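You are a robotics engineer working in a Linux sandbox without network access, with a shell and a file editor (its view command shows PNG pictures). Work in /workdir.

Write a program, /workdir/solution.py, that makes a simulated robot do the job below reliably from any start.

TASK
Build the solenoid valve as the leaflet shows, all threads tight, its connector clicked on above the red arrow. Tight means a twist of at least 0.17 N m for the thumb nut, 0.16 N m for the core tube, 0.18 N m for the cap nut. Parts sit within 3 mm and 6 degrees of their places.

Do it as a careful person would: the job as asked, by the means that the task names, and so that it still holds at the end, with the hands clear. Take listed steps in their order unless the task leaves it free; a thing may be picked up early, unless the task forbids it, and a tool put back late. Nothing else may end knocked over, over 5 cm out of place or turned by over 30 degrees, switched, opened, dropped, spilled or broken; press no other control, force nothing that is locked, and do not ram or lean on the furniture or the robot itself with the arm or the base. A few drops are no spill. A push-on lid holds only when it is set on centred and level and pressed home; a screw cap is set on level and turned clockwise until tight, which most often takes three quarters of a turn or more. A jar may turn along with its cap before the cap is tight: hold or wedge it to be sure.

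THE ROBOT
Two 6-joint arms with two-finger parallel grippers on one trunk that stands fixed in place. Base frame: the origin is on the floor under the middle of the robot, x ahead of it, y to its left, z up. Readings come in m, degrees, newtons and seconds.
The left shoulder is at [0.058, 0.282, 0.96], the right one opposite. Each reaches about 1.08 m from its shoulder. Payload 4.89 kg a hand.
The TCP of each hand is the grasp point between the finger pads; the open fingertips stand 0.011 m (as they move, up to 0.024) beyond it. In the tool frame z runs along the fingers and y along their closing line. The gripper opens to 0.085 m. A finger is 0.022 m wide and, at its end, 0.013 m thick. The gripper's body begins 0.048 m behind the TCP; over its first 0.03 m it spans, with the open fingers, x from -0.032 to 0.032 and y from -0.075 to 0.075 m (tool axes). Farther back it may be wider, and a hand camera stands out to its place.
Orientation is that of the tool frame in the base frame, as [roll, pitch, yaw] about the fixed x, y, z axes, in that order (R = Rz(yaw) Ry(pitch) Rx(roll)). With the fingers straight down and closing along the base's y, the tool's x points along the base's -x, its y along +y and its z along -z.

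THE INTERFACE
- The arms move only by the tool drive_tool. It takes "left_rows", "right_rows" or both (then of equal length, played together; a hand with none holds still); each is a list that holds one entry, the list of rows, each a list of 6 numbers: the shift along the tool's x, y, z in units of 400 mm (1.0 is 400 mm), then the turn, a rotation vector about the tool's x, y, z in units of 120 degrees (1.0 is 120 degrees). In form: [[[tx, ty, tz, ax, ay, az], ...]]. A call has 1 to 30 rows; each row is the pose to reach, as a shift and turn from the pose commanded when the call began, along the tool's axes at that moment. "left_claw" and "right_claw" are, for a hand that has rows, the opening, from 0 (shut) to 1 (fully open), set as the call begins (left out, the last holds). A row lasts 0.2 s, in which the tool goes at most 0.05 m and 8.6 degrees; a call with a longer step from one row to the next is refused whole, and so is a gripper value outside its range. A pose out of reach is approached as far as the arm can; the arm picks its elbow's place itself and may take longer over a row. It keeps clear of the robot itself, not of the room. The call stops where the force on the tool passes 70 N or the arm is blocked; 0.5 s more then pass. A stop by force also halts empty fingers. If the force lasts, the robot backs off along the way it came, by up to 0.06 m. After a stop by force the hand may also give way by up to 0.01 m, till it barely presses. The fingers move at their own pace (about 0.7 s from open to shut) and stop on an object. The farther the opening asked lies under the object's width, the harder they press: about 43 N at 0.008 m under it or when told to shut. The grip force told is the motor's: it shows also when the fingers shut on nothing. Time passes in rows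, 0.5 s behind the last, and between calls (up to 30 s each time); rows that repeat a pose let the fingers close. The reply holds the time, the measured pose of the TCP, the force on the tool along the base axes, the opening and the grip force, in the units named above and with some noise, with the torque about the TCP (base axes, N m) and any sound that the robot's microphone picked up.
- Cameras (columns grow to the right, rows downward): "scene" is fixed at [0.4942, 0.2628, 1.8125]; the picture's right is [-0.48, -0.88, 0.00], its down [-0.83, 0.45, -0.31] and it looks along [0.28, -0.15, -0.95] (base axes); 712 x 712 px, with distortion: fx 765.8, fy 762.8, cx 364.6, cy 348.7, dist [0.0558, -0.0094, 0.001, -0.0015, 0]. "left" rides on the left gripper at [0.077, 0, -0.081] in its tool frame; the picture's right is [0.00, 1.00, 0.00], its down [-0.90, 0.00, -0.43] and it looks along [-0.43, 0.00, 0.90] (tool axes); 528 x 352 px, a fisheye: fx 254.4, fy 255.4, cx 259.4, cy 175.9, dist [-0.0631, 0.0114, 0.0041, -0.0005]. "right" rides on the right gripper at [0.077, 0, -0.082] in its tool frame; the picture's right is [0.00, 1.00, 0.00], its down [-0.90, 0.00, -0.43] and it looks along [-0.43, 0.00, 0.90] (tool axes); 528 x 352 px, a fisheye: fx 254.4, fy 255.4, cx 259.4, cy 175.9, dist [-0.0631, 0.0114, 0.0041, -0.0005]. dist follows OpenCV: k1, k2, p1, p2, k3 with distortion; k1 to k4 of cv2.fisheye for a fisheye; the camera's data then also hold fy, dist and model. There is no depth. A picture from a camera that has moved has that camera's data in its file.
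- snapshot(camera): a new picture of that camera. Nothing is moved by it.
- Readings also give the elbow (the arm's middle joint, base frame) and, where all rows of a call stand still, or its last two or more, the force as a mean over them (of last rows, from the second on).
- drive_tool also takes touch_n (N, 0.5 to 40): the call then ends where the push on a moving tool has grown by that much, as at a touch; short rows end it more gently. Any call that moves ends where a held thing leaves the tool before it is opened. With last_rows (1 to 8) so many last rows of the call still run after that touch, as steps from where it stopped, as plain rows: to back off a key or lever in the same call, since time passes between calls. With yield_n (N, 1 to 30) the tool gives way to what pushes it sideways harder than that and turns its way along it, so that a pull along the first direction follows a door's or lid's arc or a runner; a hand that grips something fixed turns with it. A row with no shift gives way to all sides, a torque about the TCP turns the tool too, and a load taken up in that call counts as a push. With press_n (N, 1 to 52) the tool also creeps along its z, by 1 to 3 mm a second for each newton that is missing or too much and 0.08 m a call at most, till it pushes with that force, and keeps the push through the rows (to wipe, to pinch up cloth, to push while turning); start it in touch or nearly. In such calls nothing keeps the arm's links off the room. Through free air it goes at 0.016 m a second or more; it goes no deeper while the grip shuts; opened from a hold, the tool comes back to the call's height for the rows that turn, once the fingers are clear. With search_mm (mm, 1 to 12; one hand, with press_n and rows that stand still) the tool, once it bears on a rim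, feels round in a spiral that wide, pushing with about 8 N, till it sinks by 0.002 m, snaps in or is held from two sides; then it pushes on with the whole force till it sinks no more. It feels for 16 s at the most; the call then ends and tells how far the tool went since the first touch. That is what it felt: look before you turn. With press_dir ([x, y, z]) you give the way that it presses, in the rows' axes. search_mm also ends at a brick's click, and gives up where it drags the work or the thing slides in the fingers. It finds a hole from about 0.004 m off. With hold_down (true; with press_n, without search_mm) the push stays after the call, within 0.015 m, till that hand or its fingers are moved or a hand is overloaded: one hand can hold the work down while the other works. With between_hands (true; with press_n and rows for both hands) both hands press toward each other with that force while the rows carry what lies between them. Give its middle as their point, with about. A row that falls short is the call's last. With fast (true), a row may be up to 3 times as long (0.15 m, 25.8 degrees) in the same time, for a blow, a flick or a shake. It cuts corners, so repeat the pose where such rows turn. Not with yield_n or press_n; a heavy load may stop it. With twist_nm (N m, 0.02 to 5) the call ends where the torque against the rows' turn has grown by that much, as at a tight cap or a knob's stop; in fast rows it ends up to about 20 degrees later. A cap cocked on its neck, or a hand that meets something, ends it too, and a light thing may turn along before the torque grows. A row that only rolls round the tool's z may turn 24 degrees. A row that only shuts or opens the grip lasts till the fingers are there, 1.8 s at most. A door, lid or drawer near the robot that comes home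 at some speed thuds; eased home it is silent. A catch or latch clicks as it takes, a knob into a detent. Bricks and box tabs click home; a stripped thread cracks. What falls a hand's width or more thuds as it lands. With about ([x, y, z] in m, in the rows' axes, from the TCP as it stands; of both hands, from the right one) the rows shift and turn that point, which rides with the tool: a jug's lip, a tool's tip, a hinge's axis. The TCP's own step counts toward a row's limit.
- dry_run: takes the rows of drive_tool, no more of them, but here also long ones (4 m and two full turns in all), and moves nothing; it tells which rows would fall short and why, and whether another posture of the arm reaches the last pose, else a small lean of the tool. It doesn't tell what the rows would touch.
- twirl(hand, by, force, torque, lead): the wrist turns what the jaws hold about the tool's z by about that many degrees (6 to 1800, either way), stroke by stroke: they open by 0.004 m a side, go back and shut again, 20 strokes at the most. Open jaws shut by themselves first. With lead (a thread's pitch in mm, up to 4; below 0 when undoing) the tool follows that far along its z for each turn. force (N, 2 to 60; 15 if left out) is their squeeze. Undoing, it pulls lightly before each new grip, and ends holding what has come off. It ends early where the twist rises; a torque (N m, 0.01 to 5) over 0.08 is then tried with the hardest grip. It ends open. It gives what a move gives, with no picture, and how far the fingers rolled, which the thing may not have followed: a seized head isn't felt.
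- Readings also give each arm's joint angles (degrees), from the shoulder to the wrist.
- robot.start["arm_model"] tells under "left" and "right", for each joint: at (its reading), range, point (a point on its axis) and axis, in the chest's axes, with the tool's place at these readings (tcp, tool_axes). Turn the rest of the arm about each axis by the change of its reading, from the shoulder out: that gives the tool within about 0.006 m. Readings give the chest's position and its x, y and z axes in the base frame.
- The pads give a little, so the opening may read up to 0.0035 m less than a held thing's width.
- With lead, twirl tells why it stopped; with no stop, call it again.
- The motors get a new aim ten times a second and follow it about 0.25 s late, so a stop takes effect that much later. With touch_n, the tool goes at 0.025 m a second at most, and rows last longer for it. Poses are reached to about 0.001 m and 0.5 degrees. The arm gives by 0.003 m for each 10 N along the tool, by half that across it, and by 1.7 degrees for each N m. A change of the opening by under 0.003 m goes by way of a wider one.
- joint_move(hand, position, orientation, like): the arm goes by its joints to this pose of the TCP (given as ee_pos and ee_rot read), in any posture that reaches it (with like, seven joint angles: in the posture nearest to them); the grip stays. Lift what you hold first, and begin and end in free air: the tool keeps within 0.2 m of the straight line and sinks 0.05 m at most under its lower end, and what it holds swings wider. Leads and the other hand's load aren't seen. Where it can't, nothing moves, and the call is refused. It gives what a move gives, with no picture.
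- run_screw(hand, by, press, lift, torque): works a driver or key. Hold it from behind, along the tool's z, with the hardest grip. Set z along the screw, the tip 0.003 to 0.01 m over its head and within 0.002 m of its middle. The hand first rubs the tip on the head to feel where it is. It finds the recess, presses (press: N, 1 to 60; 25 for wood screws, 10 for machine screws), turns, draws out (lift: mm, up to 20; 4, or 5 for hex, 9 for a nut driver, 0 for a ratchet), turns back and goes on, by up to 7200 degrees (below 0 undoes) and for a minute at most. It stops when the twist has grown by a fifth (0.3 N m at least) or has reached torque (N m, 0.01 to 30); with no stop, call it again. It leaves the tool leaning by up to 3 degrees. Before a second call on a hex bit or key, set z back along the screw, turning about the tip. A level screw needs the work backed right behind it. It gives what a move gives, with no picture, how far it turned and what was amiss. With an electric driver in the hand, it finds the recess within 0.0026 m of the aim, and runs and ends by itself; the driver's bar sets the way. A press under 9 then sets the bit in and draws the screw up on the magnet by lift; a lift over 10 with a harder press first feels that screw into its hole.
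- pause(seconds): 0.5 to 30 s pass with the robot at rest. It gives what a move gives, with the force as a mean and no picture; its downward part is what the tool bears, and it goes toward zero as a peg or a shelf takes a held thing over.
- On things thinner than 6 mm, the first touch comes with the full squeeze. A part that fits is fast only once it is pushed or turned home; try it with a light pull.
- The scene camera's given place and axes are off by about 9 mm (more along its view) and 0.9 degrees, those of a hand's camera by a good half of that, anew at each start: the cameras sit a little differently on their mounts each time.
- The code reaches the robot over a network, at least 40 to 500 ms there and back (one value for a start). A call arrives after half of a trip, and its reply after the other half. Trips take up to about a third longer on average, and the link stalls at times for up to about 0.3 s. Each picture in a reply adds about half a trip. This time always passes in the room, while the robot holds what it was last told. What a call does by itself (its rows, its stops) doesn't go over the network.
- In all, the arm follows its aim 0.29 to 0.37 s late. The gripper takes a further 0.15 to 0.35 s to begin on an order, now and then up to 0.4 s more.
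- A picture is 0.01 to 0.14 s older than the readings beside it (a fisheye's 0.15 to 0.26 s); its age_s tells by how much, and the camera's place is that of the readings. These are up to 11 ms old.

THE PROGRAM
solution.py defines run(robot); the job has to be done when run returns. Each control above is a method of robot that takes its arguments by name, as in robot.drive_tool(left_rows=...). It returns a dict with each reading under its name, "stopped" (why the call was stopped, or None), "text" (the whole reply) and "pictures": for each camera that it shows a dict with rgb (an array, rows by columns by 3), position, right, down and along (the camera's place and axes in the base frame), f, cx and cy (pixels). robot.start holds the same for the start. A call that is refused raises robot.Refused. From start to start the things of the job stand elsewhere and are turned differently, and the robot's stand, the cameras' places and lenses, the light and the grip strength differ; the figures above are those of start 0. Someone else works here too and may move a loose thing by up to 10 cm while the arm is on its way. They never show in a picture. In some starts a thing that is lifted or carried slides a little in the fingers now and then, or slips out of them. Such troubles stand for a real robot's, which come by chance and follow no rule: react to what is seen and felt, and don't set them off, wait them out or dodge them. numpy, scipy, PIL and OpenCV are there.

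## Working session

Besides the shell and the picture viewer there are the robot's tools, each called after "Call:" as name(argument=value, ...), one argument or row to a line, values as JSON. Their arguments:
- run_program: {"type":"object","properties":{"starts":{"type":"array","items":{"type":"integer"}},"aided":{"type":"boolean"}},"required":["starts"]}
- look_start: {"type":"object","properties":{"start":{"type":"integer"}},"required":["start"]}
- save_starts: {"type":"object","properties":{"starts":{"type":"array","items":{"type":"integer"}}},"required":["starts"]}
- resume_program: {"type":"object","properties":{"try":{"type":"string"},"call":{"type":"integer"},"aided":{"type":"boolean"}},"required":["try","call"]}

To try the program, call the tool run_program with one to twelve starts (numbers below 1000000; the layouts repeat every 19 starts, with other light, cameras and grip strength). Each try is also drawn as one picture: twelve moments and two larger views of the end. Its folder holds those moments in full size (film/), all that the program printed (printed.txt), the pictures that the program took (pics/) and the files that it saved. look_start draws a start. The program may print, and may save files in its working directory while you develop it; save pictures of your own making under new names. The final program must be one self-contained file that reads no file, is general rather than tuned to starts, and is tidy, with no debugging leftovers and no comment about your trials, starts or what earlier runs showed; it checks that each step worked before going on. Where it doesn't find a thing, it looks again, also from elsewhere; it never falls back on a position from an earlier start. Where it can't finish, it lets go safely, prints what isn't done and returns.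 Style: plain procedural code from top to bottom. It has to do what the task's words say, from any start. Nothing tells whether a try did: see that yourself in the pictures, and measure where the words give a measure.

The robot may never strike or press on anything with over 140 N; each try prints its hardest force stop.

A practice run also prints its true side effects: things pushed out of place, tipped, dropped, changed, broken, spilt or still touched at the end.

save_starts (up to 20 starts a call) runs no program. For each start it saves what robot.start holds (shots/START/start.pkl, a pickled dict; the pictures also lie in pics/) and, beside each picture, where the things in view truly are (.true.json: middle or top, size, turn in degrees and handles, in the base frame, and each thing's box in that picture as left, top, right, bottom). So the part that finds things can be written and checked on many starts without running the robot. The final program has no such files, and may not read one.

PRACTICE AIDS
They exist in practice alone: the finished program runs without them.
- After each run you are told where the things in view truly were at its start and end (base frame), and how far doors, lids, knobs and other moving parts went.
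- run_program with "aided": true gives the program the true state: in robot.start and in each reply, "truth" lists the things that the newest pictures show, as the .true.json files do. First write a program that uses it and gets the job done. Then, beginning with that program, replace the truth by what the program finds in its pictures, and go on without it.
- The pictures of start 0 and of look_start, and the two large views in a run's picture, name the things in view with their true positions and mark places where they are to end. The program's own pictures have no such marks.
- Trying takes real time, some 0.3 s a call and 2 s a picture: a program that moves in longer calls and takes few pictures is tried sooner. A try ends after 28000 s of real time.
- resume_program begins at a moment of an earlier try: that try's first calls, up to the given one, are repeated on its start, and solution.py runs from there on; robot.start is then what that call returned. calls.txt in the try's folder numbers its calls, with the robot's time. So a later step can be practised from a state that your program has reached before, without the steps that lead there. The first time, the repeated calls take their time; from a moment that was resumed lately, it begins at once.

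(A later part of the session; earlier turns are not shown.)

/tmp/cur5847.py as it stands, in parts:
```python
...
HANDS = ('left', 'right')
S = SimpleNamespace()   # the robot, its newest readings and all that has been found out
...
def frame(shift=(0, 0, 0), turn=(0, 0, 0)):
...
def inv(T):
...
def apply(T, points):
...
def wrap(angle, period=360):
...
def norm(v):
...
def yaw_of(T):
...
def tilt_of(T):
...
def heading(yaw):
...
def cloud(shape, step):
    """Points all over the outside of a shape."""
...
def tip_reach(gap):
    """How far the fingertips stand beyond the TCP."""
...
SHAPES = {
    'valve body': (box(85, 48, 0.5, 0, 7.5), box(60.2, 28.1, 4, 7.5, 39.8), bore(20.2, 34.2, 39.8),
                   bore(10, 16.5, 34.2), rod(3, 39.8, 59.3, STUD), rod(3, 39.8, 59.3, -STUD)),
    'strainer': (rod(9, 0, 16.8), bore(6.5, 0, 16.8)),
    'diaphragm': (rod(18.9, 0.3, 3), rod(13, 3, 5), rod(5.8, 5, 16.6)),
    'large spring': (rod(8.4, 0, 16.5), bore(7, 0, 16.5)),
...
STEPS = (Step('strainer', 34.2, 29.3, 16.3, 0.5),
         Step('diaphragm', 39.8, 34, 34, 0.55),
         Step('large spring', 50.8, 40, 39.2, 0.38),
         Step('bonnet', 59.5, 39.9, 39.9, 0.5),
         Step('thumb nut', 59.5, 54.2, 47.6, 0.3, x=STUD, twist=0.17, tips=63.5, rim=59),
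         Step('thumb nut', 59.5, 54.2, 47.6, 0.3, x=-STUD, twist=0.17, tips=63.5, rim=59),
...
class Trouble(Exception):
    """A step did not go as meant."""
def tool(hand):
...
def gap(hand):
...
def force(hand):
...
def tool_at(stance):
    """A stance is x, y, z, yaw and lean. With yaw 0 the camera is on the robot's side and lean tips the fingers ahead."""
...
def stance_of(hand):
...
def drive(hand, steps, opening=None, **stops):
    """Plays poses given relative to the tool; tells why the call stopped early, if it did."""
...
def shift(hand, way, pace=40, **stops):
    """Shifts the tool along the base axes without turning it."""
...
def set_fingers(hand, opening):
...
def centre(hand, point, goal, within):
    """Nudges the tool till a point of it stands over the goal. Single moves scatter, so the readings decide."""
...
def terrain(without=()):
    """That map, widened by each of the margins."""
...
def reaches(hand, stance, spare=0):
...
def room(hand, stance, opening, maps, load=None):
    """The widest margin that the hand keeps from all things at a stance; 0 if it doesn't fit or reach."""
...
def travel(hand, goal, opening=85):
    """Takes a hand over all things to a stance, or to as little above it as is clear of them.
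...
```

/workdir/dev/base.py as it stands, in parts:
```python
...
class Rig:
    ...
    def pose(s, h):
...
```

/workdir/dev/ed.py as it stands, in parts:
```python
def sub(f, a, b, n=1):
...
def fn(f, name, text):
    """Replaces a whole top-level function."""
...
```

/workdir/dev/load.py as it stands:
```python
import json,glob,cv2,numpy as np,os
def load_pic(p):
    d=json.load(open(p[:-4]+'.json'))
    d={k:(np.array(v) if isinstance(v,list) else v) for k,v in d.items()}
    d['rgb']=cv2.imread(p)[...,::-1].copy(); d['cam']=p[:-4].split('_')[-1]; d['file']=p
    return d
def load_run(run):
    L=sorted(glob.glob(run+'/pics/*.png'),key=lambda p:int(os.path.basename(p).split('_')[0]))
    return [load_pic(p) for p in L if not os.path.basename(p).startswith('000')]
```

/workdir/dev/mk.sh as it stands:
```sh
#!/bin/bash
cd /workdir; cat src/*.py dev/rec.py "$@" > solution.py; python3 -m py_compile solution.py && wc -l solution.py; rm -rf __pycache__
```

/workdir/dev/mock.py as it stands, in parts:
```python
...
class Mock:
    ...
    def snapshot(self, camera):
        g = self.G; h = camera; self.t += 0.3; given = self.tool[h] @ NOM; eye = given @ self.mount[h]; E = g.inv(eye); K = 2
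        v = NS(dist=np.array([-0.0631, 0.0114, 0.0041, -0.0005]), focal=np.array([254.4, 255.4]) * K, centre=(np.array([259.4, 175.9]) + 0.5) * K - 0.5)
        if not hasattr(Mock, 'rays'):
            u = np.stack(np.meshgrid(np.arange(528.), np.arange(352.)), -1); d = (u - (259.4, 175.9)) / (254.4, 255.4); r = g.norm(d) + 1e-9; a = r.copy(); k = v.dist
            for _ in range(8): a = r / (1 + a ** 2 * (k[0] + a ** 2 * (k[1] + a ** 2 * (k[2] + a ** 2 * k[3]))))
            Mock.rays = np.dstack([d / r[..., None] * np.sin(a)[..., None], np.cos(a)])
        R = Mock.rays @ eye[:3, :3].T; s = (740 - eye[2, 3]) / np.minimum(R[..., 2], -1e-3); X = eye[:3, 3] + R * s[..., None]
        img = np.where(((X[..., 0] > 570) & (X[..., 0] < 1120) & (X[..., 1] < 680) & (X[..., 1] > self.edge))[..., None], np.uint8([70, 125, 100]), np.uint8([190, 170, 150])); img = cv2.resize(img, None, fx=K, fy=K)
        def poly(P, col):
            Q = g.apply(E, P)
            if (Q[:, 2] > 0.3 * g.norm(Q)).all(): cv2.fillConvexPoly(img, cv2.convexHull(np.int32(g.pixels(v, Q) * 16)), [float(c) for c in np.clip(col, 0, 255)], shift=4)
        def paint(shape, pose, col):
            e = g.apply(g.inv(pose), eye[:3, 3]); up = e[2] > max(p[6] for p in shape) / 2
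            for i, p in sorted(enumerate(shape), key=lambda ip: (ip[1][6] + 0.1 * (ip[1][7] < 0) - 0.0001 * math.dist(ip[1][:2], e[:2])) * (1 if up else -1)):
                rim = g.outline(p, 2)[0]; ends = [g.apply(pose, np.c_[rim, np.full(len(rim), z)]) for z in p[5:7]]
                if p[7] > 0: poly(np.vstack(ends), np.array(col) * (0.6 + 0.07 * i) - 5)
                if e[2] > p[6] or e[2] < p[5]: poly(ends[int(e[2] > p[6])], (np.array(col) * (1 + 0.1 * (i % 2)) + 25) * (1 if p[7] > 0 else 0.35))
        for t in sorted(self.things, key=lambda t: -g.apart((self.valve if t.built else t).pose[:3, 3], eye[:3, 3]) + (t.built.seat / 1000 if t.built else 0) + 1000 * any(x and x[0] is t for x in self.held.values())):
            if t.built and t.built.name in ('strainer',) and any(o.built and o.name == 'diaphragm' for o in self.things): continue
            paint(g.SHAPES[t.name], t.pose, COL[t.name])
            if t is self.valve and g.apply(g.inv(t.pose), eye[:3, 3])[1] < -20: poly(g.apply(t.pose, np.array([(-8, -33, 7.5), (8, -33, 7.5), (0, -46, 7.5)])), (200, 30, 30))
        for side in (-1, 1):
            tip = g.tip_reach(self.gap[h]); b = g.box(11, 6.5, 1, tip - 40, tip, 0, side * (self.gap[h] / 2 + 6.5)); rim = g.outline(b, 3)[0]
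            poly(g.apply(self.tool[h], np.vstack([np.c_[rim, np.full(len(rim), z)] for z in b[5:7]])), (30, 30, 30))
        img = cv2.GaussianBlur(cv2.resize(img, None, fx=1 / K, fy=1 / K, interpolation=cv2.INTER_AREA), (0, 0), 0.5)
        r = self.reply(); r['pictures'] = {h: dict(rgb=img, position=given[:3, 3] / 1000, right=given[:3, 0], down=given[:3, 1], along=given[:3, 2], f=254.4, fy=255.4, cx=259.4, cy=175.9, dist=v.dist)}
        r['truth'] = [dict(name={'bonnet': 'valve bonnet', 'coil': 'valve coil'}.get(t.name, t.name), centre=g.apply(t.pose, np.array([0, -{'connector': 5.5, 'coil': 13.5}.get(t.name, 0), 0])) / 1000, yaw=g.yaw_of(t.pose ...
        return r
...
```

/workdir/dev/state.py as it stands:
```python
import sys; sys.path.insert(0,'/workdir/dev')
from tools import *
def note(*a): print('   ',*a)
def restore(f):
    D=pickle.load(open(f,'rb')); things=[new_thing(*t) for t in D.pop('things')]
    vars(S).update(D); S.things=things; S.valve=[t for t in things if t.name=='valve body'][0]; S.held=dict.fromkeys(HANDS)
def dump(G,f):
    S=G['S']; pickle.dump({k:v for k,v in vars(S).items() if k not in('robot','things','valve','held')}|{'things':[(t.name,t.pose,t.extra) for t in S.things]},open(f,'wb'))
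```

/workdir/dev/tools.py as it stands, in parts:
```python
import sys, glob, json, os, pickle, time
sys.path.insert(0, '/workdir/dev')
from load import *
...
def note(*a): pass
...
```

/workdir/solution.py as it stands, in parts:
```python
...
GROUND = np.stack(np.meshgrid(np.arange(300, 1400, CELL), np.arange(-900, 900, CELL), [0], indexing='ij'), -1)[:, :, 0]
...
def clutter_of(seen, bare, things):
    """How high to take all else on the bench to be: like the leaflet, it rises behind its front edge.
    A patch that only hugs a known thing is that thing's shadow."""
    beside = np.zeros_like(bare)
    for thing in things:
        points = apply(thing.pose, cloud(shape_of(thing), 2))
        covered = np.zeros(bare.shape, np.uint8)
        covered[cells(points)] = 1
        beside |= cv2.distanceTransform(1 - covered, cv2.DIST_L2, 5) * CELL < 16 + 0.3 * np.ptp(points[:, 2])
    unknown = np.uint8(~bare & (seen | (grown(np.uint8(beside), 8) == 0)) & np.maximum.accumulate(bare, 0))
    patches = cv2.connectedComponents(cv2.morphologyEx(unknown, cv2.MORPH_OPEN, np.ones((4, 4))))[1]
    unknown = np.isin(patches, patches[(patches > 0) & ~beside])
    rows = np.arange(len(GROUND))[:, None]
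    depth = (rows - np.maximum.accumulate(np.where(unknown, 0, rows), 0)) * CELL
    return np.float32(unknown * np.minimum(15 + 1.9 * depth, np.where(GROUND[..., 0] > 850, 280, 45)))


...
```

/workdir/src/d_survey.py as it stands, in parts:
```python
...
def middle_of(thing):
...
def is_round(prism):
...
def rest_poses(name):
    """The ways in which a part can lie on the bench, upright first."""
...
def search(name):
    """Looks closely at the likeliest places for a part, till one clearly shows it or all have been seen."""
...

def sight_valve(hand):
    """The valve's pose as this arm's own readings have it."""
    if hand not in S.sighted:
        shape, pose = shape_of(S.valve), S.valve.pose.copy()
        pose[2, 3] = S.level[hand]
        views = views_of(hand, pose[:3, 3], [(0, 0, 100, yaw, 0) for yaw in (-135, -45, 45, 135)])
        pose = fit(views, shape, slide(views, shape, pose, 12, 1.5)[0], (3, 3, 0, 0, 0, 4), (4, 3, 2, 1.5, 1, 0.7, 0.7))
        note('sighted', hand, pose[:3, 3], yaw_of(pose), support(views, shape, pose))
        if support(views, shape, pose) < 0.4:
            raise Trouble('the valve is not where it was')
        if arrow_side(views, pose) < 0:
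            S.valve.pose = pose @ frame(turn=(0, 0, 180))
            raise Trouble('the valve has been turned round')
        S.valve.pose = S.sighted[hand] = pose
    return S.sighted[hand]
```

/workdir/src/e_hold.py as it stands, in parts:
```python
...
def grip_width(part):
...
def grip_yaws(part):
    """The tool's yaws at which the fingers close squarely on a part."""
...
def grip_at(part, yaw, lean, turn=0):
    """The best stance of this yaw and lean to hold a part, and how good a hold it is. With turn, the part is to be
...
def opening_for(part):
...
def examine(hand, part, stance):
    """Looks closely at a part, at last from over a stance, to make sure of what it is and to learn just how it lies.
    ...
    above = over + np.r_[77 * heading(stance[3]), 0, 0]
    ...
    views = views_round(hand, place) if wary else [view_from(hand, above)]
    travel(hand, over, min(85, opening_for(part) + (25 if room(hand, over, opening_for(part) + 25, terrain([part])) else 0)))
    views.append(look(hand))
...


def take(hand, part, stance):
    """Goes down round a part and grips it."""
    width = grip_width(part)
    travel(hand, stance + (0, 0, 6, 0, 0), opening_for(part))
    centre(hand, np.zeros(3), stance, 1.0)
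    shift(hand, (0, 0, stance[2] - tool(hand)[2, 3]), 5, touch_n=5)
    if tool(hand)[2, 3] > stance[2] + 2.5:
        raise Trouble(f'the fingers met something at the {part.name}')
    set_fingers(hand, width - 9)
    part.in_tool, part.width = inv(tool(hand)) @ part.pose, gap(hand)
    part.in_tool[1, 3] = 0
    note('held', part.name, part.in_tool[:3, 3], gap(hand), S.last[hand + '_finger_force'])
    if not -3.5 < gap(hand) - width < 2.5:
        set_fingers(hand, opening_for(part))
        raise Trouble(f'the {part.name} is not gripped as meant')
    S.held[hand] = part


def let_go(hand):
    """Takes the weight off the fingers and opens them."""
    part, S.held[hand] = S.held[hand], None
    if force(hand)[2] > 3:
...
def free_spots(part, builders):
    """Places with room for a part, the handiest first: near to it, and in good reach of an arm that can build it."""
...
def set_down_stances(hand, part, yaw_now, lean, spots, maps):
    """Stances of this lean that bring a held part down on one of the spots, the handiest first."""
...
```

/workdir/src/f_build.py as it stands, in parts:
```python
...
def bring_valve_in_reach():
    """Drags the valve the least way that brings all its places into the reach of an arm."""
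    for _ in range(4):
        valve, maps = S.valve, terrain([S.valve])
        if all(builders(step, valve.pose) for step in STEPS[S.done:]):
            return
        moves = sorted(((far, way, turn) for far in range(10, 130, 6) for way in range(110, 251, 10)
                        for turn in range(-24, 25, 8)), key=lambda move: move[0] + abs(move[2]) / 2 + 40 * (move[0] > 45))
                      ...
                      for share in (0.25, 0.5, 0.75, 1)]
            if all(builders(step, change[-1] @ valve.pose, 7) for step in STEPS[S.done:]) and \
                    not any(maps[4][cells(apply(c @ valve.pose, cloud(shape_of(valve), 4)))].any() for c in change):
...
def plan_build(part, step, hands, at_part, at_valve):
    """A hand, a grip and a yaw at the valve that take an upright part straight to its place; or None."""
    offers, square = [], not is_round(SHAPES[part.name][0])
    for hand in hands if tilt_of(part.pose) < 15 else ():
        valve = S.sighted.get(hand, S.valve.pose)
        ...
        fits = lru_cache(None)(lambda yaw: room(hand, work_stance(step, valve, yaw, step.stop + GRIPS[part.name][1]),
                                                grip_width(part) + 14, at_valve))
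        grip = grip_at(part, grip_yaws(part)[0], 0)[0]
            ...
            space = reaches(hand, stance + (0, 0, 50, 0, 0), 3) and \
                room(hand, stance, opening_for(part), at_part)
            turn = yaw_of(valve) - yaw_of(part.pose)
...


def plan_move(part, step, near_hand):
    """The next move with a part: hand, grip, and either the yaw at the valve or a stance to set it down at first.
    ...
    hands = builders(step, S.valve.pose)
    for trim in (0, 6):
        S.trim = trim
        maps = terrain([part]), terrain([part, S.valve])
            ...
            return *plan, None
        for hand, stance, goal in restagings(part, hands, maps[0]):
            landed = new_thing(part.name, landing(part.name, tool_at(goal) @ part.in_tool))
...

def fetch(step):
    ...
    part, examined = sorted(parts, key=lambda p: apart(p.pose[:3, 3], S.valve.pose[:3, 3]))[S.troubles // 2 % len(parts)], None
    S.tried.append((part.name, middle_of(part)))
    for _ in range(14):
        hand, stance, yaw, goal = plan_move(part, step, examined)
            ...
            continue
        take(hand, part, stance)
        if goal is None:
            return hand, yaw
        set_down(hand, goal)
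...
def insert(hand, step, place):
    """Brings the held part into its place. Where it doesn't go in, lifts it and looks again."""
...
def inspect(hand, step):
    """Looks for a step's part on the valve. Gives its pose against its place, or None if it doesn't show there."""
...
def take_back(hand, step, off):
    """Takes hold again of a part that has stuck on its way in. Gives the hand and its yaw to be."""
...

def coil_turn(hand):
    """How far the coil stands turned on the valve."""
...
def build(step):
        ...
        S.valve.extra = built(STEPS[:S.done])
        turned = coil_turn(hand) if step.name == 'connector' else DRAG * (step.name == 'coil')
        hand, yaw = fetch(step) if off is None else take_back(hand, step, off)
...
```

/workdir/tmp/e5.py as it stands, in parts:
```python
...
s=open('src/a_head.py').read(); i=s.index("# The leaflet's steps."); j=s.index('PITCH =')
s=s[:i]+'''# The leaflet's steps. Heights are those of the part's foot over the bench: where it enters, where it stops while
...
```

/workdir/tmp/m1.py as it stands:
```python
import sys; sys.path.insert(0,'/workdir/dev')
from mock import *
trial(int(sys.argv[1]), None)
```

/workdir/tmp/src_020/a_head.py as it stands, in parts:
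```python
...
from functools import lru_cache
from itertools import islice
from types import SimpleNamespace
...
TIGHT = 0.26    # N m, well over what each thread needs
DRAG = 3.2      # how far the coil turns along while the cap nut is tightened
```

```bash
cd /workdir; cat > tmp/e1.py <<'EOF'
import sys; sys.path.insert(0,'/workdir/dev')
from ed import *
sub('a', "from itertools import islice", "from itertools import islice, product")
sub('a', "DRAG = 3.2      # how far the coil turns along while the cap nut is tightened",
    "DRAG = 5.0      # how far the coil may turn along while the cap nut is tightened\nPLAY = 11       # how much wider than a part the fingers open to go round it")
fn('e', 'opening_for', '')
sub('e', "    travel(hand, over, min(85, opening_for(part) + (25 if room(hand, over, opening_for(part) + 25, terrain([part])) else 0)))",
    "    wide = min(85, part.width + PLAY + 25)\n    travel(hand, over, wide if room(hand, over, wide, terrain([part])) else part.width + PLAY)")
fn('e', 'take', '''
def take(hand, part, stance):
    """Goes down round a part and grips it."""
    width = part.width
    travel(hand, stance + (0, 0, 6, 0, 0), width + PLAY)
    centre(hand, np.zeros(3), stance, 1.0)
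    for _ in range(2):
        shift(hand, (0, 0, stance[2] - tool(hand)[2, 3]), 5, touch_n=5)
        if tool(hand)[2, 3] < stance[2] + 1.5:
            break
    if tool(hand)[2, 3] > stance[2] + 2.5:
        raise Trouble(f'the fingers met something at the {part.name}')
    set_fingers(hand, width - 9)
    part.in_tool, part.width = inv(tool(hand)) @ part.pose, gap(hand)
    part.in_tool[1, 3] = (inv(tool_at(stance)) @ part.pose)[1, 3]
    note('held', part.name, part.in_tool[:3, 3], gap(hand), S.last[hand + '_finger_force'])
    if not -3.5 < gap(hand) - width < 2.5:
        set_fingers(hand, width + PLAY)
        raise Trouble(f'the {part.name} is not gripped as meant')
    S.held[hand] = part
''')
fn('e', 'restagings', '''
def proper_grips(part):
    """Grips to set a part down elsewhere, and more upright if it can be: worth, stance, width and change of lean."""
    tilt, points = tilt_of(part.pose), cloud(SHAPES[part.name], 3)
    tipping = math.degrees(math.atan2(points[points[:, 2] < 1, 0].max(), points[:, 2].mean()))
    goals = [] if tilt < 15 else [(0, 0), (tipping / 3, 2), (tipping * 0.6, 4)] + \\
        [(tilt_of(rest), 12) for rest in rest_poses(part.name) if 15 < tilt_of(rest) < tilt - 25]
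    for yaw in grip_yaws(part)[::1 if tilt < 175 else 2]:
        ahead = math.degrees(math.atan2(part.pose[:3, 2] @ heading(yaw), part.pose[2, 2]))
        for turn, cost in [(0, 25)] + [(sign * (abs(ahead) - goal), cost) for goal, cost in goals
                                       for sign in ((1, -1) if tilt > 175 else (np.sign(ahead),))]:
            for lean in range(-66, 40, 6) if turn else (0, -15, -25, -35, -43, -50, -57, 15, 28):
                if -67 < lean + turn < 40:
                    stance, worth = grip_at(part, yaw, lean, turn)
                    if worth > 1.5:
                        yield worth - cost, stance, grip_width(part), turn


def makeshift_grips(part):
    """The like for a part that is hemmed in: along either of its level axes, off its middle, or higher up."""
    points, yaws = apply(part.pose, cloud(SHAPES[part.name], 1.5)), np.array(grip_yaws(part))
    for yaw, lean, high, aside in product(np.r_[yaws, yaws + 90] if len(yaws) < 9 else yaws[::3], (0, 28, -25),
                                          (1.8, 5, 9, 13, 17.5, 22), (0, 4, -4, 8, -8)):
        axes = tool_at((0, 0, 0, yaw, lean))[:3, :3]
        tips = np.r_[points.mean(0)[:2], points[:, 2].min() + high + 11 * abs(axes[2, 0])] + aside * heading(yaw)
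        local = (points - tips) @ axes
        near, firm = (local[(abs(local[:, 0]) < 11 + edge) & (local[:, 2] < edge)] for edge in (1.5, -3))
        width = np.ptp(firm[:, 1]) if len(firm) else 85
        if width < 85 - PLAY and width > np.ptp(near[:, 1]) - 0.5 and local[:, 2].min() > -60:
            a, b = (firm[abs(firm[:, 1] - end) < 0.5].mean(0) for end in (firm[:, 1].min(), firm[:, 1].max()))
            if norm((a - b)[::2]) < 0.3 * width:
                stance = np.r_[tips + axes @ (0, firm[:, 1].min() + width / 2, -tip_reach(width)), yaw, lean]
                yield min(-(a + b)[2], 12) / 2 - abs(aside) / 3, stance, width, 0


def restagings(part, grips, builders, maps):
    """Hands, grips and stances to set down at, that leave a part in a builder's reach; the best first."""
    spots, offers = free_spots(part, builders), []
    for (worth, stance, width, turn), hand in product(grips, HANDS):
        space = reaches(hand, stance + (0, 0, 30, 0, 0)) and room(hand, stance, width + PLAY, maps)
        if space:
            ease = 4 * reaches(hand, stance, 12) - abs(stance[4]) / 15 - abs(stance[3] - stance_of(hand)[3]) / 150
            offers.append((worth + 3 * math.log(space) + ease, hand, stance, width, turn))
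    offers.sort(key=lambda offer: -offer[0])
    for _, hand, stance, width, turn in offers[:12] + [offer for offer in offers[12:] if not offer[4]][:4]:
        part.in_tool, part.width = inv(tool_at(stance)) @ part.pose, width
        for goal in islice(set_down_stances(hand, part, stance[3], stance[4] + turn, spots, maps), 0, 60, 4):
            yield hand, stance, goal
''')
sub('f', "room(hand, stance, opening_for(part), at_part)", "room(hand, stance, part.width + PLAY, at_part)")
sub('f', "    offers, square = [], not is_round(SHAPES[part.name][0])\n", "    offers, square, part.width = [], not is_round(SHAPES[part.name][0]), grip_width(part)\n")
sub('f', "                                                grip_width(part) + 14, at_valve))", "                                                part.width + 14, at_valve))")
sub('f', "    for trim in (0, 6):\n", "    for trim, grips in ((0, proper_grips), (6, proper_grips), (6, makeshift_grips)):\n")
sub('f', "restagings(part, hands, maps[0])", "restagings(part, grips(part), hands, maps[0])")
sub('f', "        sight_valve(hand)\n        take(hand, valve, stance)", "        sight_valve(hand)\n        valve.width = grip_width(valve)\n        take(hand, valve, stance)")
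sub('f', "    for _ in range(4):\n        valve, maps", "    for _ in range(8):\n        valve, maps")
sub('f', "for far in range(10, 130, 6)", "for far in range(16, 130, 6)")
sub('f', "change[-1] @ valve.pose, 7)", "change[-1] @ valve.pose, 9)")
sub('f', "    S.tried.append((part.name, middle_of(part)))\n", "    earlier, S.tried = S.tried, S.tried + [(part.name, middle_of(part))]\n")
sub('f', "        take(hand, part, stance)\n        if goal is None:", "        take(hand, part, stance)\n        S.tried = earlier\n        if goal is None:")
fn('f', 'coil_turn', '''
def square_coil(hand):
    """Turns the coil the rest of its way, and only clockwise, which can loosen nothing. Gives how far it stays off."""
    step = next(step for step in STEPS if step.name == 'coil')
    for last in (False, False, True):
        off = inspect(hand, step)
        if off is None:
            raise Trouble('the coil is not to be seen')
        if last or yaw_of(off) < 1.5:
            return yaw_of(off)
        take_back(hand, step, frame(turn=(0, 0, yaw_of(off))))
        stopped = drive(hand, [frame(turn=(0, 0, yaw_of(off) * min(row / 6, 1))) for row in range(1, 9)], twist_nm=0.3)
        note('squared', yaw_of(off), stopped, S.last[hand + '_wrist_torque'], force(hand))
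        let_go(hand)
        S.things.pop()
''')
sub('f', "coil_turn(hand) if", "square_coil(hand) if")
EOF
python3 tmp/e1.py; grep -n "opening_for" src/*.py; cat dev/tools.py | head -30
```

```text
import sys, glob, json, os, pickle, time
sys.path.insert(0, '/workdir/dev')
from load import *
def source(*names):
    return ''.join(open(f).read() for f in sorted(glob.glob('/workdir/src/*.py')) if not names or os.path.basename(f)[0] in names)
exec(compile(source(), 'sol', 'exec'), globals())
def note(*a): pass
np.set_printoptions(precision=2, suppress=True, linewidth=200)
NOM = np.eye(4); NOM[:3, :3] = np.array([[0, 1, 0], [-.9022, 0, -.4313], [-.4313, 0, .9022]]).T; NOM[:3, 3] = [77.2, 0, -81.5]
S.mount = {h: np.eye(4) for h in HANDS}; S.table = 740; S.wall = -600
def V(pic):
    tool = pic.get('tool')
    if tool is None:
        G = np.eye(4); G[:3, :3] = np.array([pic['right'], pic['down'], pic['along']]).T; G[:3, 3] = np.array(pic['position']) * 1000; tool = G @ inv(NOM)
    v = make_view(pic['cam'], pic, tool, pic.get('gap', 85))
    v.pic = pic
    return v
def draw(v, shape, pose, centre=(0, 0, 0), half=30, n=300, cover=(), text=None):
    T = inv(camera(v)); c = apply(T @ pose, np.array(centre, float)); d = c / norm(c)
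    r = np.cross([0, 1, 0], d); r /= norm(r); dn = np.cross(d, r); r, dn = -r, -dn
    g = np.linspace(-half, half, n)
    im = sample(v.rgb, pixels(v, c + g[None, :, None] * r + g[:, None, None] * dn), cv2.INTER_CUBIC).clip(0, 255)
    im = (255 * (im / 255) ** 0.7).astype(np.uint8)[..., ::-1].copy()
    if shape:
        Q = apply(T, model_edges(v, shape, pose, 1.8, cover)[0])
        Q = Q * (norm(c) / (Q @ d))[:, None] - c
        for a, b in zip(Q @ r, Q @ dn): cv2.circle(im, (int(((a + half) / 2 / half * (n - 1)) * 16), int(((b + half) / 2 / half * (n - 1)) * 16)), 12, (0, 0, 255), -1, cv2.LINE_AA, 4)
    if text: cv2.putText(im, text, (2, 12), 0, 0.42, (0, 255, 255), 1, cv2.LINE_AA)
    return im
def sheet(ims, cols, path='/workdir/tmp/a.png'):
```

```bash
cd /workdir; cat > tmp/d10.py <<'EOF'
import sys; sys.path.insert(0,'/workdir/dev')
from state import *
for f in sys.argv[1:]:
    restore('tmp/st_%s.pkl'%f); step=STEPS[S.done]
    part=[t for t in S.things if t.name==step.name][0]
    t=time.time()
    try:
        r=plan_move(part,step,None); print(f,step.name,part.pose[:3,3],r,part.width,S.trim, part.in_tool[:3,3])
    except Trouble as e: print(f,e)
    print(time.time()-t, len(list(makeshift_grips(part))))
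    print(sorted({(round(wrap(s[3],180)),s[4],round(w,1)) for _,s,w,_ in makeshift_grips(part)}))
EOF
OMP_NUM_THREADS=1 python3 tmp/d10.py 87_453 91_669
```

```text
87_453 plunger [ 767.65 -155.04  746.8 ] ('right', array([ 745.95, -158.68,  767.01,   70.54,   28.  ]), None, array([ 749.85, -203.7 ,  767.01,   10.54,   28.  ])) 38.50000000000068 6 [  0.08 -19.25  22.85]
3.3954246044158936 228
[(-19, np.float64(-25.0), np.float64(13.3)), (-19, np.float64(-25.0), np.float64(13.6)), (-19, np.float64(0.0), np.float64(13.3)), (-19, np.float64(0.0), np.float64(13.6)), (-19, np.float64(28.0), np.float64(13.3)), (-19, np.float64(28.0), np.float64(13.6)), (71, np.float64(-25.0), np.float64(38.5)), (71, np.float64(0.0), np.float64(38.5)), (71, np.float64(28.0), np.float64(38.5))]
91_669 connector [ 685.47 -122.51  740.  ] ('right', array([ 683.68, -123.74,  781.39,   34.5 ,    0.  ]), None, array([700.06, -59.96, 781.39,  34.5 ,   0.  ])) 25.399774105517793 6 [-2.18  0.   41.39]
2.909613609313965 963
[(-55, np.float64(-25.0), np.float64(21.7)), (-55, np.float64(-25.0), np.float64(32.6)), (-55, np.float64(0.0), np.float64(32.6)), (-55, np.float64(28.0), np.float64(21.7)), (-55, np.float64(28.0), np.float64(32.6)), (35, np.float64(-25.0), np.float64(25.4)), (35, np.float64(0.0), np.float64(25.4)), (35, np.float64(28.0), np.float64(25.4))]
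```

```bash
cd /workdir; for r in runs/01[4-9]_* runs/020_*; do grep -a 'TROUBLE' $r/log.txt | sed "s/^/$(basename $r) /" | cut -c1-170 | head -3; done | grep -a -E "stopped|fingers|left"; ls runs | wc -l;  ls runs | grep -c -E '^(01[4-9]|020)'
```

```text
014_start13 # [1 2s] TROUBLE strainer the right hand was stopped: stopped in row 9 (right hand): the arm was blocked; the commanded pose is now the measured one 
014_start13 # [2 5s] TROUBLE strainer the right hand was stopped: stopped in row 5 (right hand): the arm was blocked; the commanded pose is now the measured one 
014_start13 # [3 6s] TROUBLE strainer the right hand was stopped: stopped in row 5 (right hand): the arm was blocked; the commanded pose is now the measured one 
015_start0 # [243 903s] TROUBLE plunger the right hand was stopped: stopped in row 20 (right hand): the held thing left the tool; the commanded pose is now the measured o
015_start13 # [34 78s] TROUBLE strainer no free way for the left hand 
016_start20 # [137 344s] TROUBLE bonnet the left hand was stopped: stopped in row 8 (left hand): the held thing left the tool; the commanded pose is now the measured one 
016_start20 # [316 1086s] TROUBLE thumb nut the left hand was stopped: stopped in row 12 (left hand): the held thing left the tool; the commanded pose is now the measured
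016_start21 # [13 31s] TROUBLE strainer the left hand fell short of its aim 
016_start22 # [453 1731s] TROUBLE coil the left hand was stopped: stopped in row 8 (left hand): the held thing left the tool; the commanded pose is now the measured one 
016_start24 # [11 23s] TROUBLE strainer the left hand fell short of its aim 
016_start24 # [31 67s] TROUBLE strainer the left hand fell short of its aim 
016_start32 # [611 2770s] TROUBLE connector the left hand fell short of its aim 
018_start36 # [305 690s] TROUBLE thumb nut the left hand was stopped: stopped in row 11 (left hand): the held thing left the tool; the commanded pose is now the measured 
019_start53 # [103 283s] TROUBLE strainer the fingers met something at the strainer 
019_start53 # [160 454s] TROUBLE strainer the fingers met something at the strainer 
019_start53 # [198 572s] TROUBLE strainer no free way for the left hand 
019_start63 # [156 403s] TROUBLE bonnet the right hand was stopped: stopped in row 13 (right hand): the held thing left the tool; the commanded pose is now the measured o
019_start63 # [475 1626s] TROUBLE coil ring the right hand was stopped: stopped in row 24 (right hand): the held thing left the tool; the commanded pose is now the measur
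019_start64 # [177 499s] TROUBLE large spring the fingers met something at the large spring 
019_start64 # [548 1829s] TROUBLE cap nut the cap nut is not in the fingers 
020_start83 # [193 420s] TROUBLE thumb nut the right hand was stopped: stopped in row 12 (right hand): the held thing left the tool; the commanded pose is now the measure
020_start83 # [390 1164s] TROUBLE core tube the fingers met something at the core tube 
020_start83 # [559 1680s] TROUBLE cap nut the right hand was stopped: stopped in row 15 (right hand): the held thing left the tool; the commanded pose is now the measured
020_start84 # [89 262s] TROUBLE strainer the left hand was stopped: stopped in row 13 (left hand): the held thing left the tool; the commanded pose is now the measured on
020_start87 # [154 362s] TROUBLE bonnet the left hand was stopped: stopped in row 11 (left hand): the held thing left the tool; the commanded pose is now the measured one
020_start87 # [415 1384s] TROUBLE plunger the right hand was stopped: stopped in row 27 (right hand): the held thing left the tool; the commanded pose is now the measured
68
49
```

```bash
cd /workdir; cat > tmp/slips.py <<'EOF'
import glob,re,numpy as np
for r in sorted(glob.glob('runs/01[5-9]_*')+glob.glob('runs/020_*')):
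    L=open(r+'/log.txt',errors='ignore').read().split('\n'); valve=None; held=None
    for i,l in enumerate(L):
        m=re.search(r'(calibrated|sighted) \w+ \[\s*(\S+)\s+(\S+)',l)
        if m: valve=np.array([float(m[2]),float(m[3])])
        if ' held ' in l and l.startswith('#'):
            held=re.search(r'-> \[\s*(\S+)\s+(\S+)\s+([\d.]+)',L[i-1])
        if 'left the tool' in l and not l.startswith('#'):
            m=re.search(r'(\d+) \[[^\]]*\] -> \[\s*(\S+)\s+(\S+)\s+([\d.]+)',l); p=np.array([float(m[k]) for k in (2,3,4)]); h=np.array([float(held[k]) for k in (1,2,3)])
            name=re.search(r'TROUBLE (.*?) the (left|right)',L[i+1]); name=name[1] if name else '?'
            nxt=[x for x in L[i:] if re.search('found '+name,x)][:1]
            print(r[5:],name,'rows',m[1],re.search(r'row (\d+)',l)[1],'from start %.0f up %.0f to valve %.0f'%(np.linalg.norm(p[:2]-h[:2]),p[2]-h[2],np.linalg.norm(p[:2]-valve)),p[:2],nxt[0].split(name)[1][:40] if nxt else '')
EOF
python3 tmp/slips.py
```

```text
015_start0 plunger rows 22 20 from start 218 up 59 to valve 50 [788.9  88. ]  [798.75  45.56 739.15] -0.0 0 <true [79
016_start20 bonnet rows 27 8 from start 47 up 27 to valve 294 [824.3 420.7]  [826.2  465.93 739.55] 21.1 0 <true [82
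016_start20 thumb nut rows 25 12 from start 98 up 19 to valve 196 [755.1 310.6]  [722.32 357.55 739.55] -0.0 0 <true [73
016_start22 coil rows 25 8 from start 41 up 29 to valve 226 [782.9 -51.5]  [779.68 -50.81 739.12] -171.9 0 <true [Traceback (most recent call last):
  File "/workdir/tmp/slips.py", line 10, in <module>
    m=re.search(r'(\d+) \[[^\]]*\] -> \[\s*(\S+)\s+(\S+)\s+([\d.]+)',l); p=np.array([float(m[k]) for k in (2,3,4)]); h=np.array([float(held[k]) for k in (1,2,3)])
                                                                                                                                       ~~~~^^^
TypeError: 'NoneType' object is not subscriptable
```

```bash
cd /workdir; sed -i "s/if 'left the tool' in l and not l.startswith('#'):/if 'left the tool' in l and not l.startswith('#') and '->' in l and 'drive' in l:/; s/(\\\\d+) \\\\\[\[^\\\\\]\]\*\\\\\] -> /(\\\\d+) \\\\[[^\\\\]]*\\\\] -> /" tmp/slips.py; sed -i 's/(\\S+)\\s+(\\S+)\\s+(\[\\d.\]+)/([-\\d.]+)\\s+([-\\d.]+)\\s+([\\d.]+)/' tmp/slips.py; python3 tmp/slips.py; grep -a "left the tool" runs/016_start2[27]/log.txt runs/016_start3*/log.txt | cut -c1-250 | head -5
```

```text
015_start0 plunger rows 22 20 from start 218 up 59 to valve 50 [788.9  88. ]  [798.75  45.56 739.15] -0.0 0 <true [79
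016_start20 bonnet rows 27 8 from start 47 up 27 to valve 294 [824.3 420.7]  [826.2  465.93 739.55] 21.1 0 <true [82
016_start20 thumb nut rows 25 12 from start 98 up 19 to valve 196 [755.1 310.6]  [722.32 357.55 739.55] -0.0 0 <true [73
016_start22 coil rows 25 8 from start 41 up 29 to valve 226 [782.9 -51.5]  [779.68 -50.81 739.12] -171.9 0 <true [
runs/016_start22/log.txt:453 1731.2 drive l  25 [-228.9 -137.8 -161.7   -0.5    0.3  115.6] -> [782.9 -51.5 805.4] [179.8, -0.3, -81.3] F [-0.4, 0.6, 0.8] T [-0.05, 0.04, 0.02] g 33.3 0.0 stopped in row 8 (left hand): the held thing left the tool; th
runs/016_start22/log.txt:# [453 1731s] TROUBLE coil the left hand was stopped: stopped in row 8 (left hand): the held thing left the tool; the commanded pose is now the measured one Traceback (most recent call last):
  File "/workdir/tmp/slips.py", line 10, in <module>
    m=re.search(r'(\d+) \[[^\]]*\] -> \[\s*([-\d.]+)\s+([-\d.]+)\s+([\d.]+)',l); p=np.array([float(m[k]) for k in (2,3,4)]); h=np.array([float(held[k]) for k in (1,2,3)])
                                                                                                                                               ~~~~^^^
TypeError: 'NoneType' object is not subscriptable
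```

```bash
cd /workdir; sed -i "s/; p=np.array/\n            if not m or not held: print('?',r,l[:90]); continue\n            p=np.array/" tmp/slips.py; python3 tmp/slips.py
```

```text
015_start0 plunger rows 22 20 from start 218 up 59 to valve 50 [788.9  88. ]  [798.75  45.56 739.15] -0.0 0 <true [79
016_start20 bonnet rows 27 8 from start 47 up 27 to valve 294 [824.3 420.7]  [826.2  465.93 739.55] 21.1 0 <true [82
016_start20 thumb nut rows 25 12 from start 98 up 19 to valve 196 [755.1 310.6]  [722.32 357.55 739.55] -0.0 0 <true [73
016_start22 coil rows 25 8 from start 41 up 29 to valve 226 [782.9 -51.5]  [779.68 -50.81 739.12] -171.9 0 <true [
? runs/017_start20 97 1957.8 drive l {'twist_nm': 0.28} 20 [ 0.  0.  0.  0.  0. 40.] -> [824.8 125.2 833.8] [
? runs/017_start20 138 2030.1 drive l {'twist_nm': 0.28} 20 [ 0.  0.  0.  0.  0. 20.] -> [869.9 143.9 823.8] 
018_start36 thumb nut rows 13 11 from start 62 up 52 to valve 88 [757.6  86.4]  [721.75  93.68 740.04] -0.0 0 <true [72Traceback (most recent call last):
  File "/workdir/tmp/slips.py", line 15, in <module>
    print(r[5:],name,'rows',m[1],re.search(r'row (\d+)',l)[1],'from start %.0f up %.0f to valve %.0f'%(np.linalg.norm(p[:2]-h[:2]),p[2]-h[2],np.linalg.norm(p[:2]-valve)),p[:2],nxt[0].split(name)[1][:40] if nxt else '')
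                                                                                                                                                                                ~~~~~~~~~~~~~~~~~~^^^
IndexError: list index out of range
```

```bash
cd /workdir; sed -i "s/nxt\[0\].split(name)\[1\]\[:40\]/nxt[0].split(name)[-1][:40]/" tmp/slips.py; python3 tmp/slips.py | tail -9
```

```text
018_start42 ? rows 11 2 from start 0 up 24 to valve 169 [704.1 -77.9] # [218 595s] found strainer [702.24 336.
019_start63 bonnet rows 25 13 from start 111 up 27 to valve 181 [722.1  44. ]  [712.52 110.51 740.78] 86.0 0 <true [71
019_start63 coil ring rows 28 24 from start 280 up 15 to valve 189 [ 721.9 -272.8]  [ 746.51 -339.62  740.78] -0.0 0 <true 
019_start64 ? rows 8 8 from start 225 up 152 to valve 2 [ 762.7 -137.6] # [647 2149s] found cap nut [ 655.69 -17
020_start83 thumb nut rows 22 12 from start 101 up 18 to valve 126 [853.2 -50.6]  [834.26   4.69 740.47] -0.0 0 <true [83
020_start83 cap nut rows 28 15 from start 138 up 23 to valve 152 [ 645.9 -235.4]  [ 646.72 -292.87  740.47] -0.0 0 <true 
020_start84 strainer rows 24 13 from start 140 up 14 to valve 158 [877.5 105.1]  [877.59 156.2  748.19] -10.5 90 <true [
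020_start87 bonnet rows 23 11 from start 99 up 28 to valve 157 [852.4  88.5]  [796.89 130.84 738.64] -11.0 0 <true [7
020_start87 plunger rows 28 27 from start 304 up 96 to valve 60 [ 777.7 -110.6] 
```

```bash
cd /workdir; cat > tmp/e2.py <<'EOF'
import sys; sys.path.insert(0,'/workdir/dev')
from ed import *
sub('d', "    return np.float32(unknown * np.minimum(15 + 1.9 * depth, np.where(GROUND[..., 0] > 850, 280, 45)))",
"""    unseen = {step.name for step in STEPS[S.done:]} - {thing.name for thing in things}
    tallest = max([45] + [prism[6] for name in unseen for prism in SHAPES[name]])
    return np.float32(unknown * np.minimum(15 + 1.9 * depth, np.where(GROUND[..., 0] > 850, 280, tallest)))""")
EOF
python3 tmp/e2.py; dev/mk.sh; python3 -m pyflakes solution.py 2>/dev/null | head; rm -rf tmp/src_021; cp -r src tmp/src_021; cp solution.py tmp/sol021.py; (time OMP_NUM_THREADS=1 timeout 560 python3 tmp/m1.py 3) 2>&1 | tail -8 | cut -c1-200
```

```text
1727 solution.py
  [433] pressed {} [836.62 174.31  86.6 ] [0 0 0] ['heard: snap'] None 
  [438] inspected connector [-0.17 -0.    0.17] tilt 0.2 yaw 1.8 [0.66 0.64 0.24 0.18 0.12] 0.66 <true [836. 174. 827.] yaw 93 tilt 0>
The valve is built.
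layout 3 built 13 calls 440 t 1601 cpu 170

real	2m51.324s
user	2m48.711s
sys	0m2.415s
```

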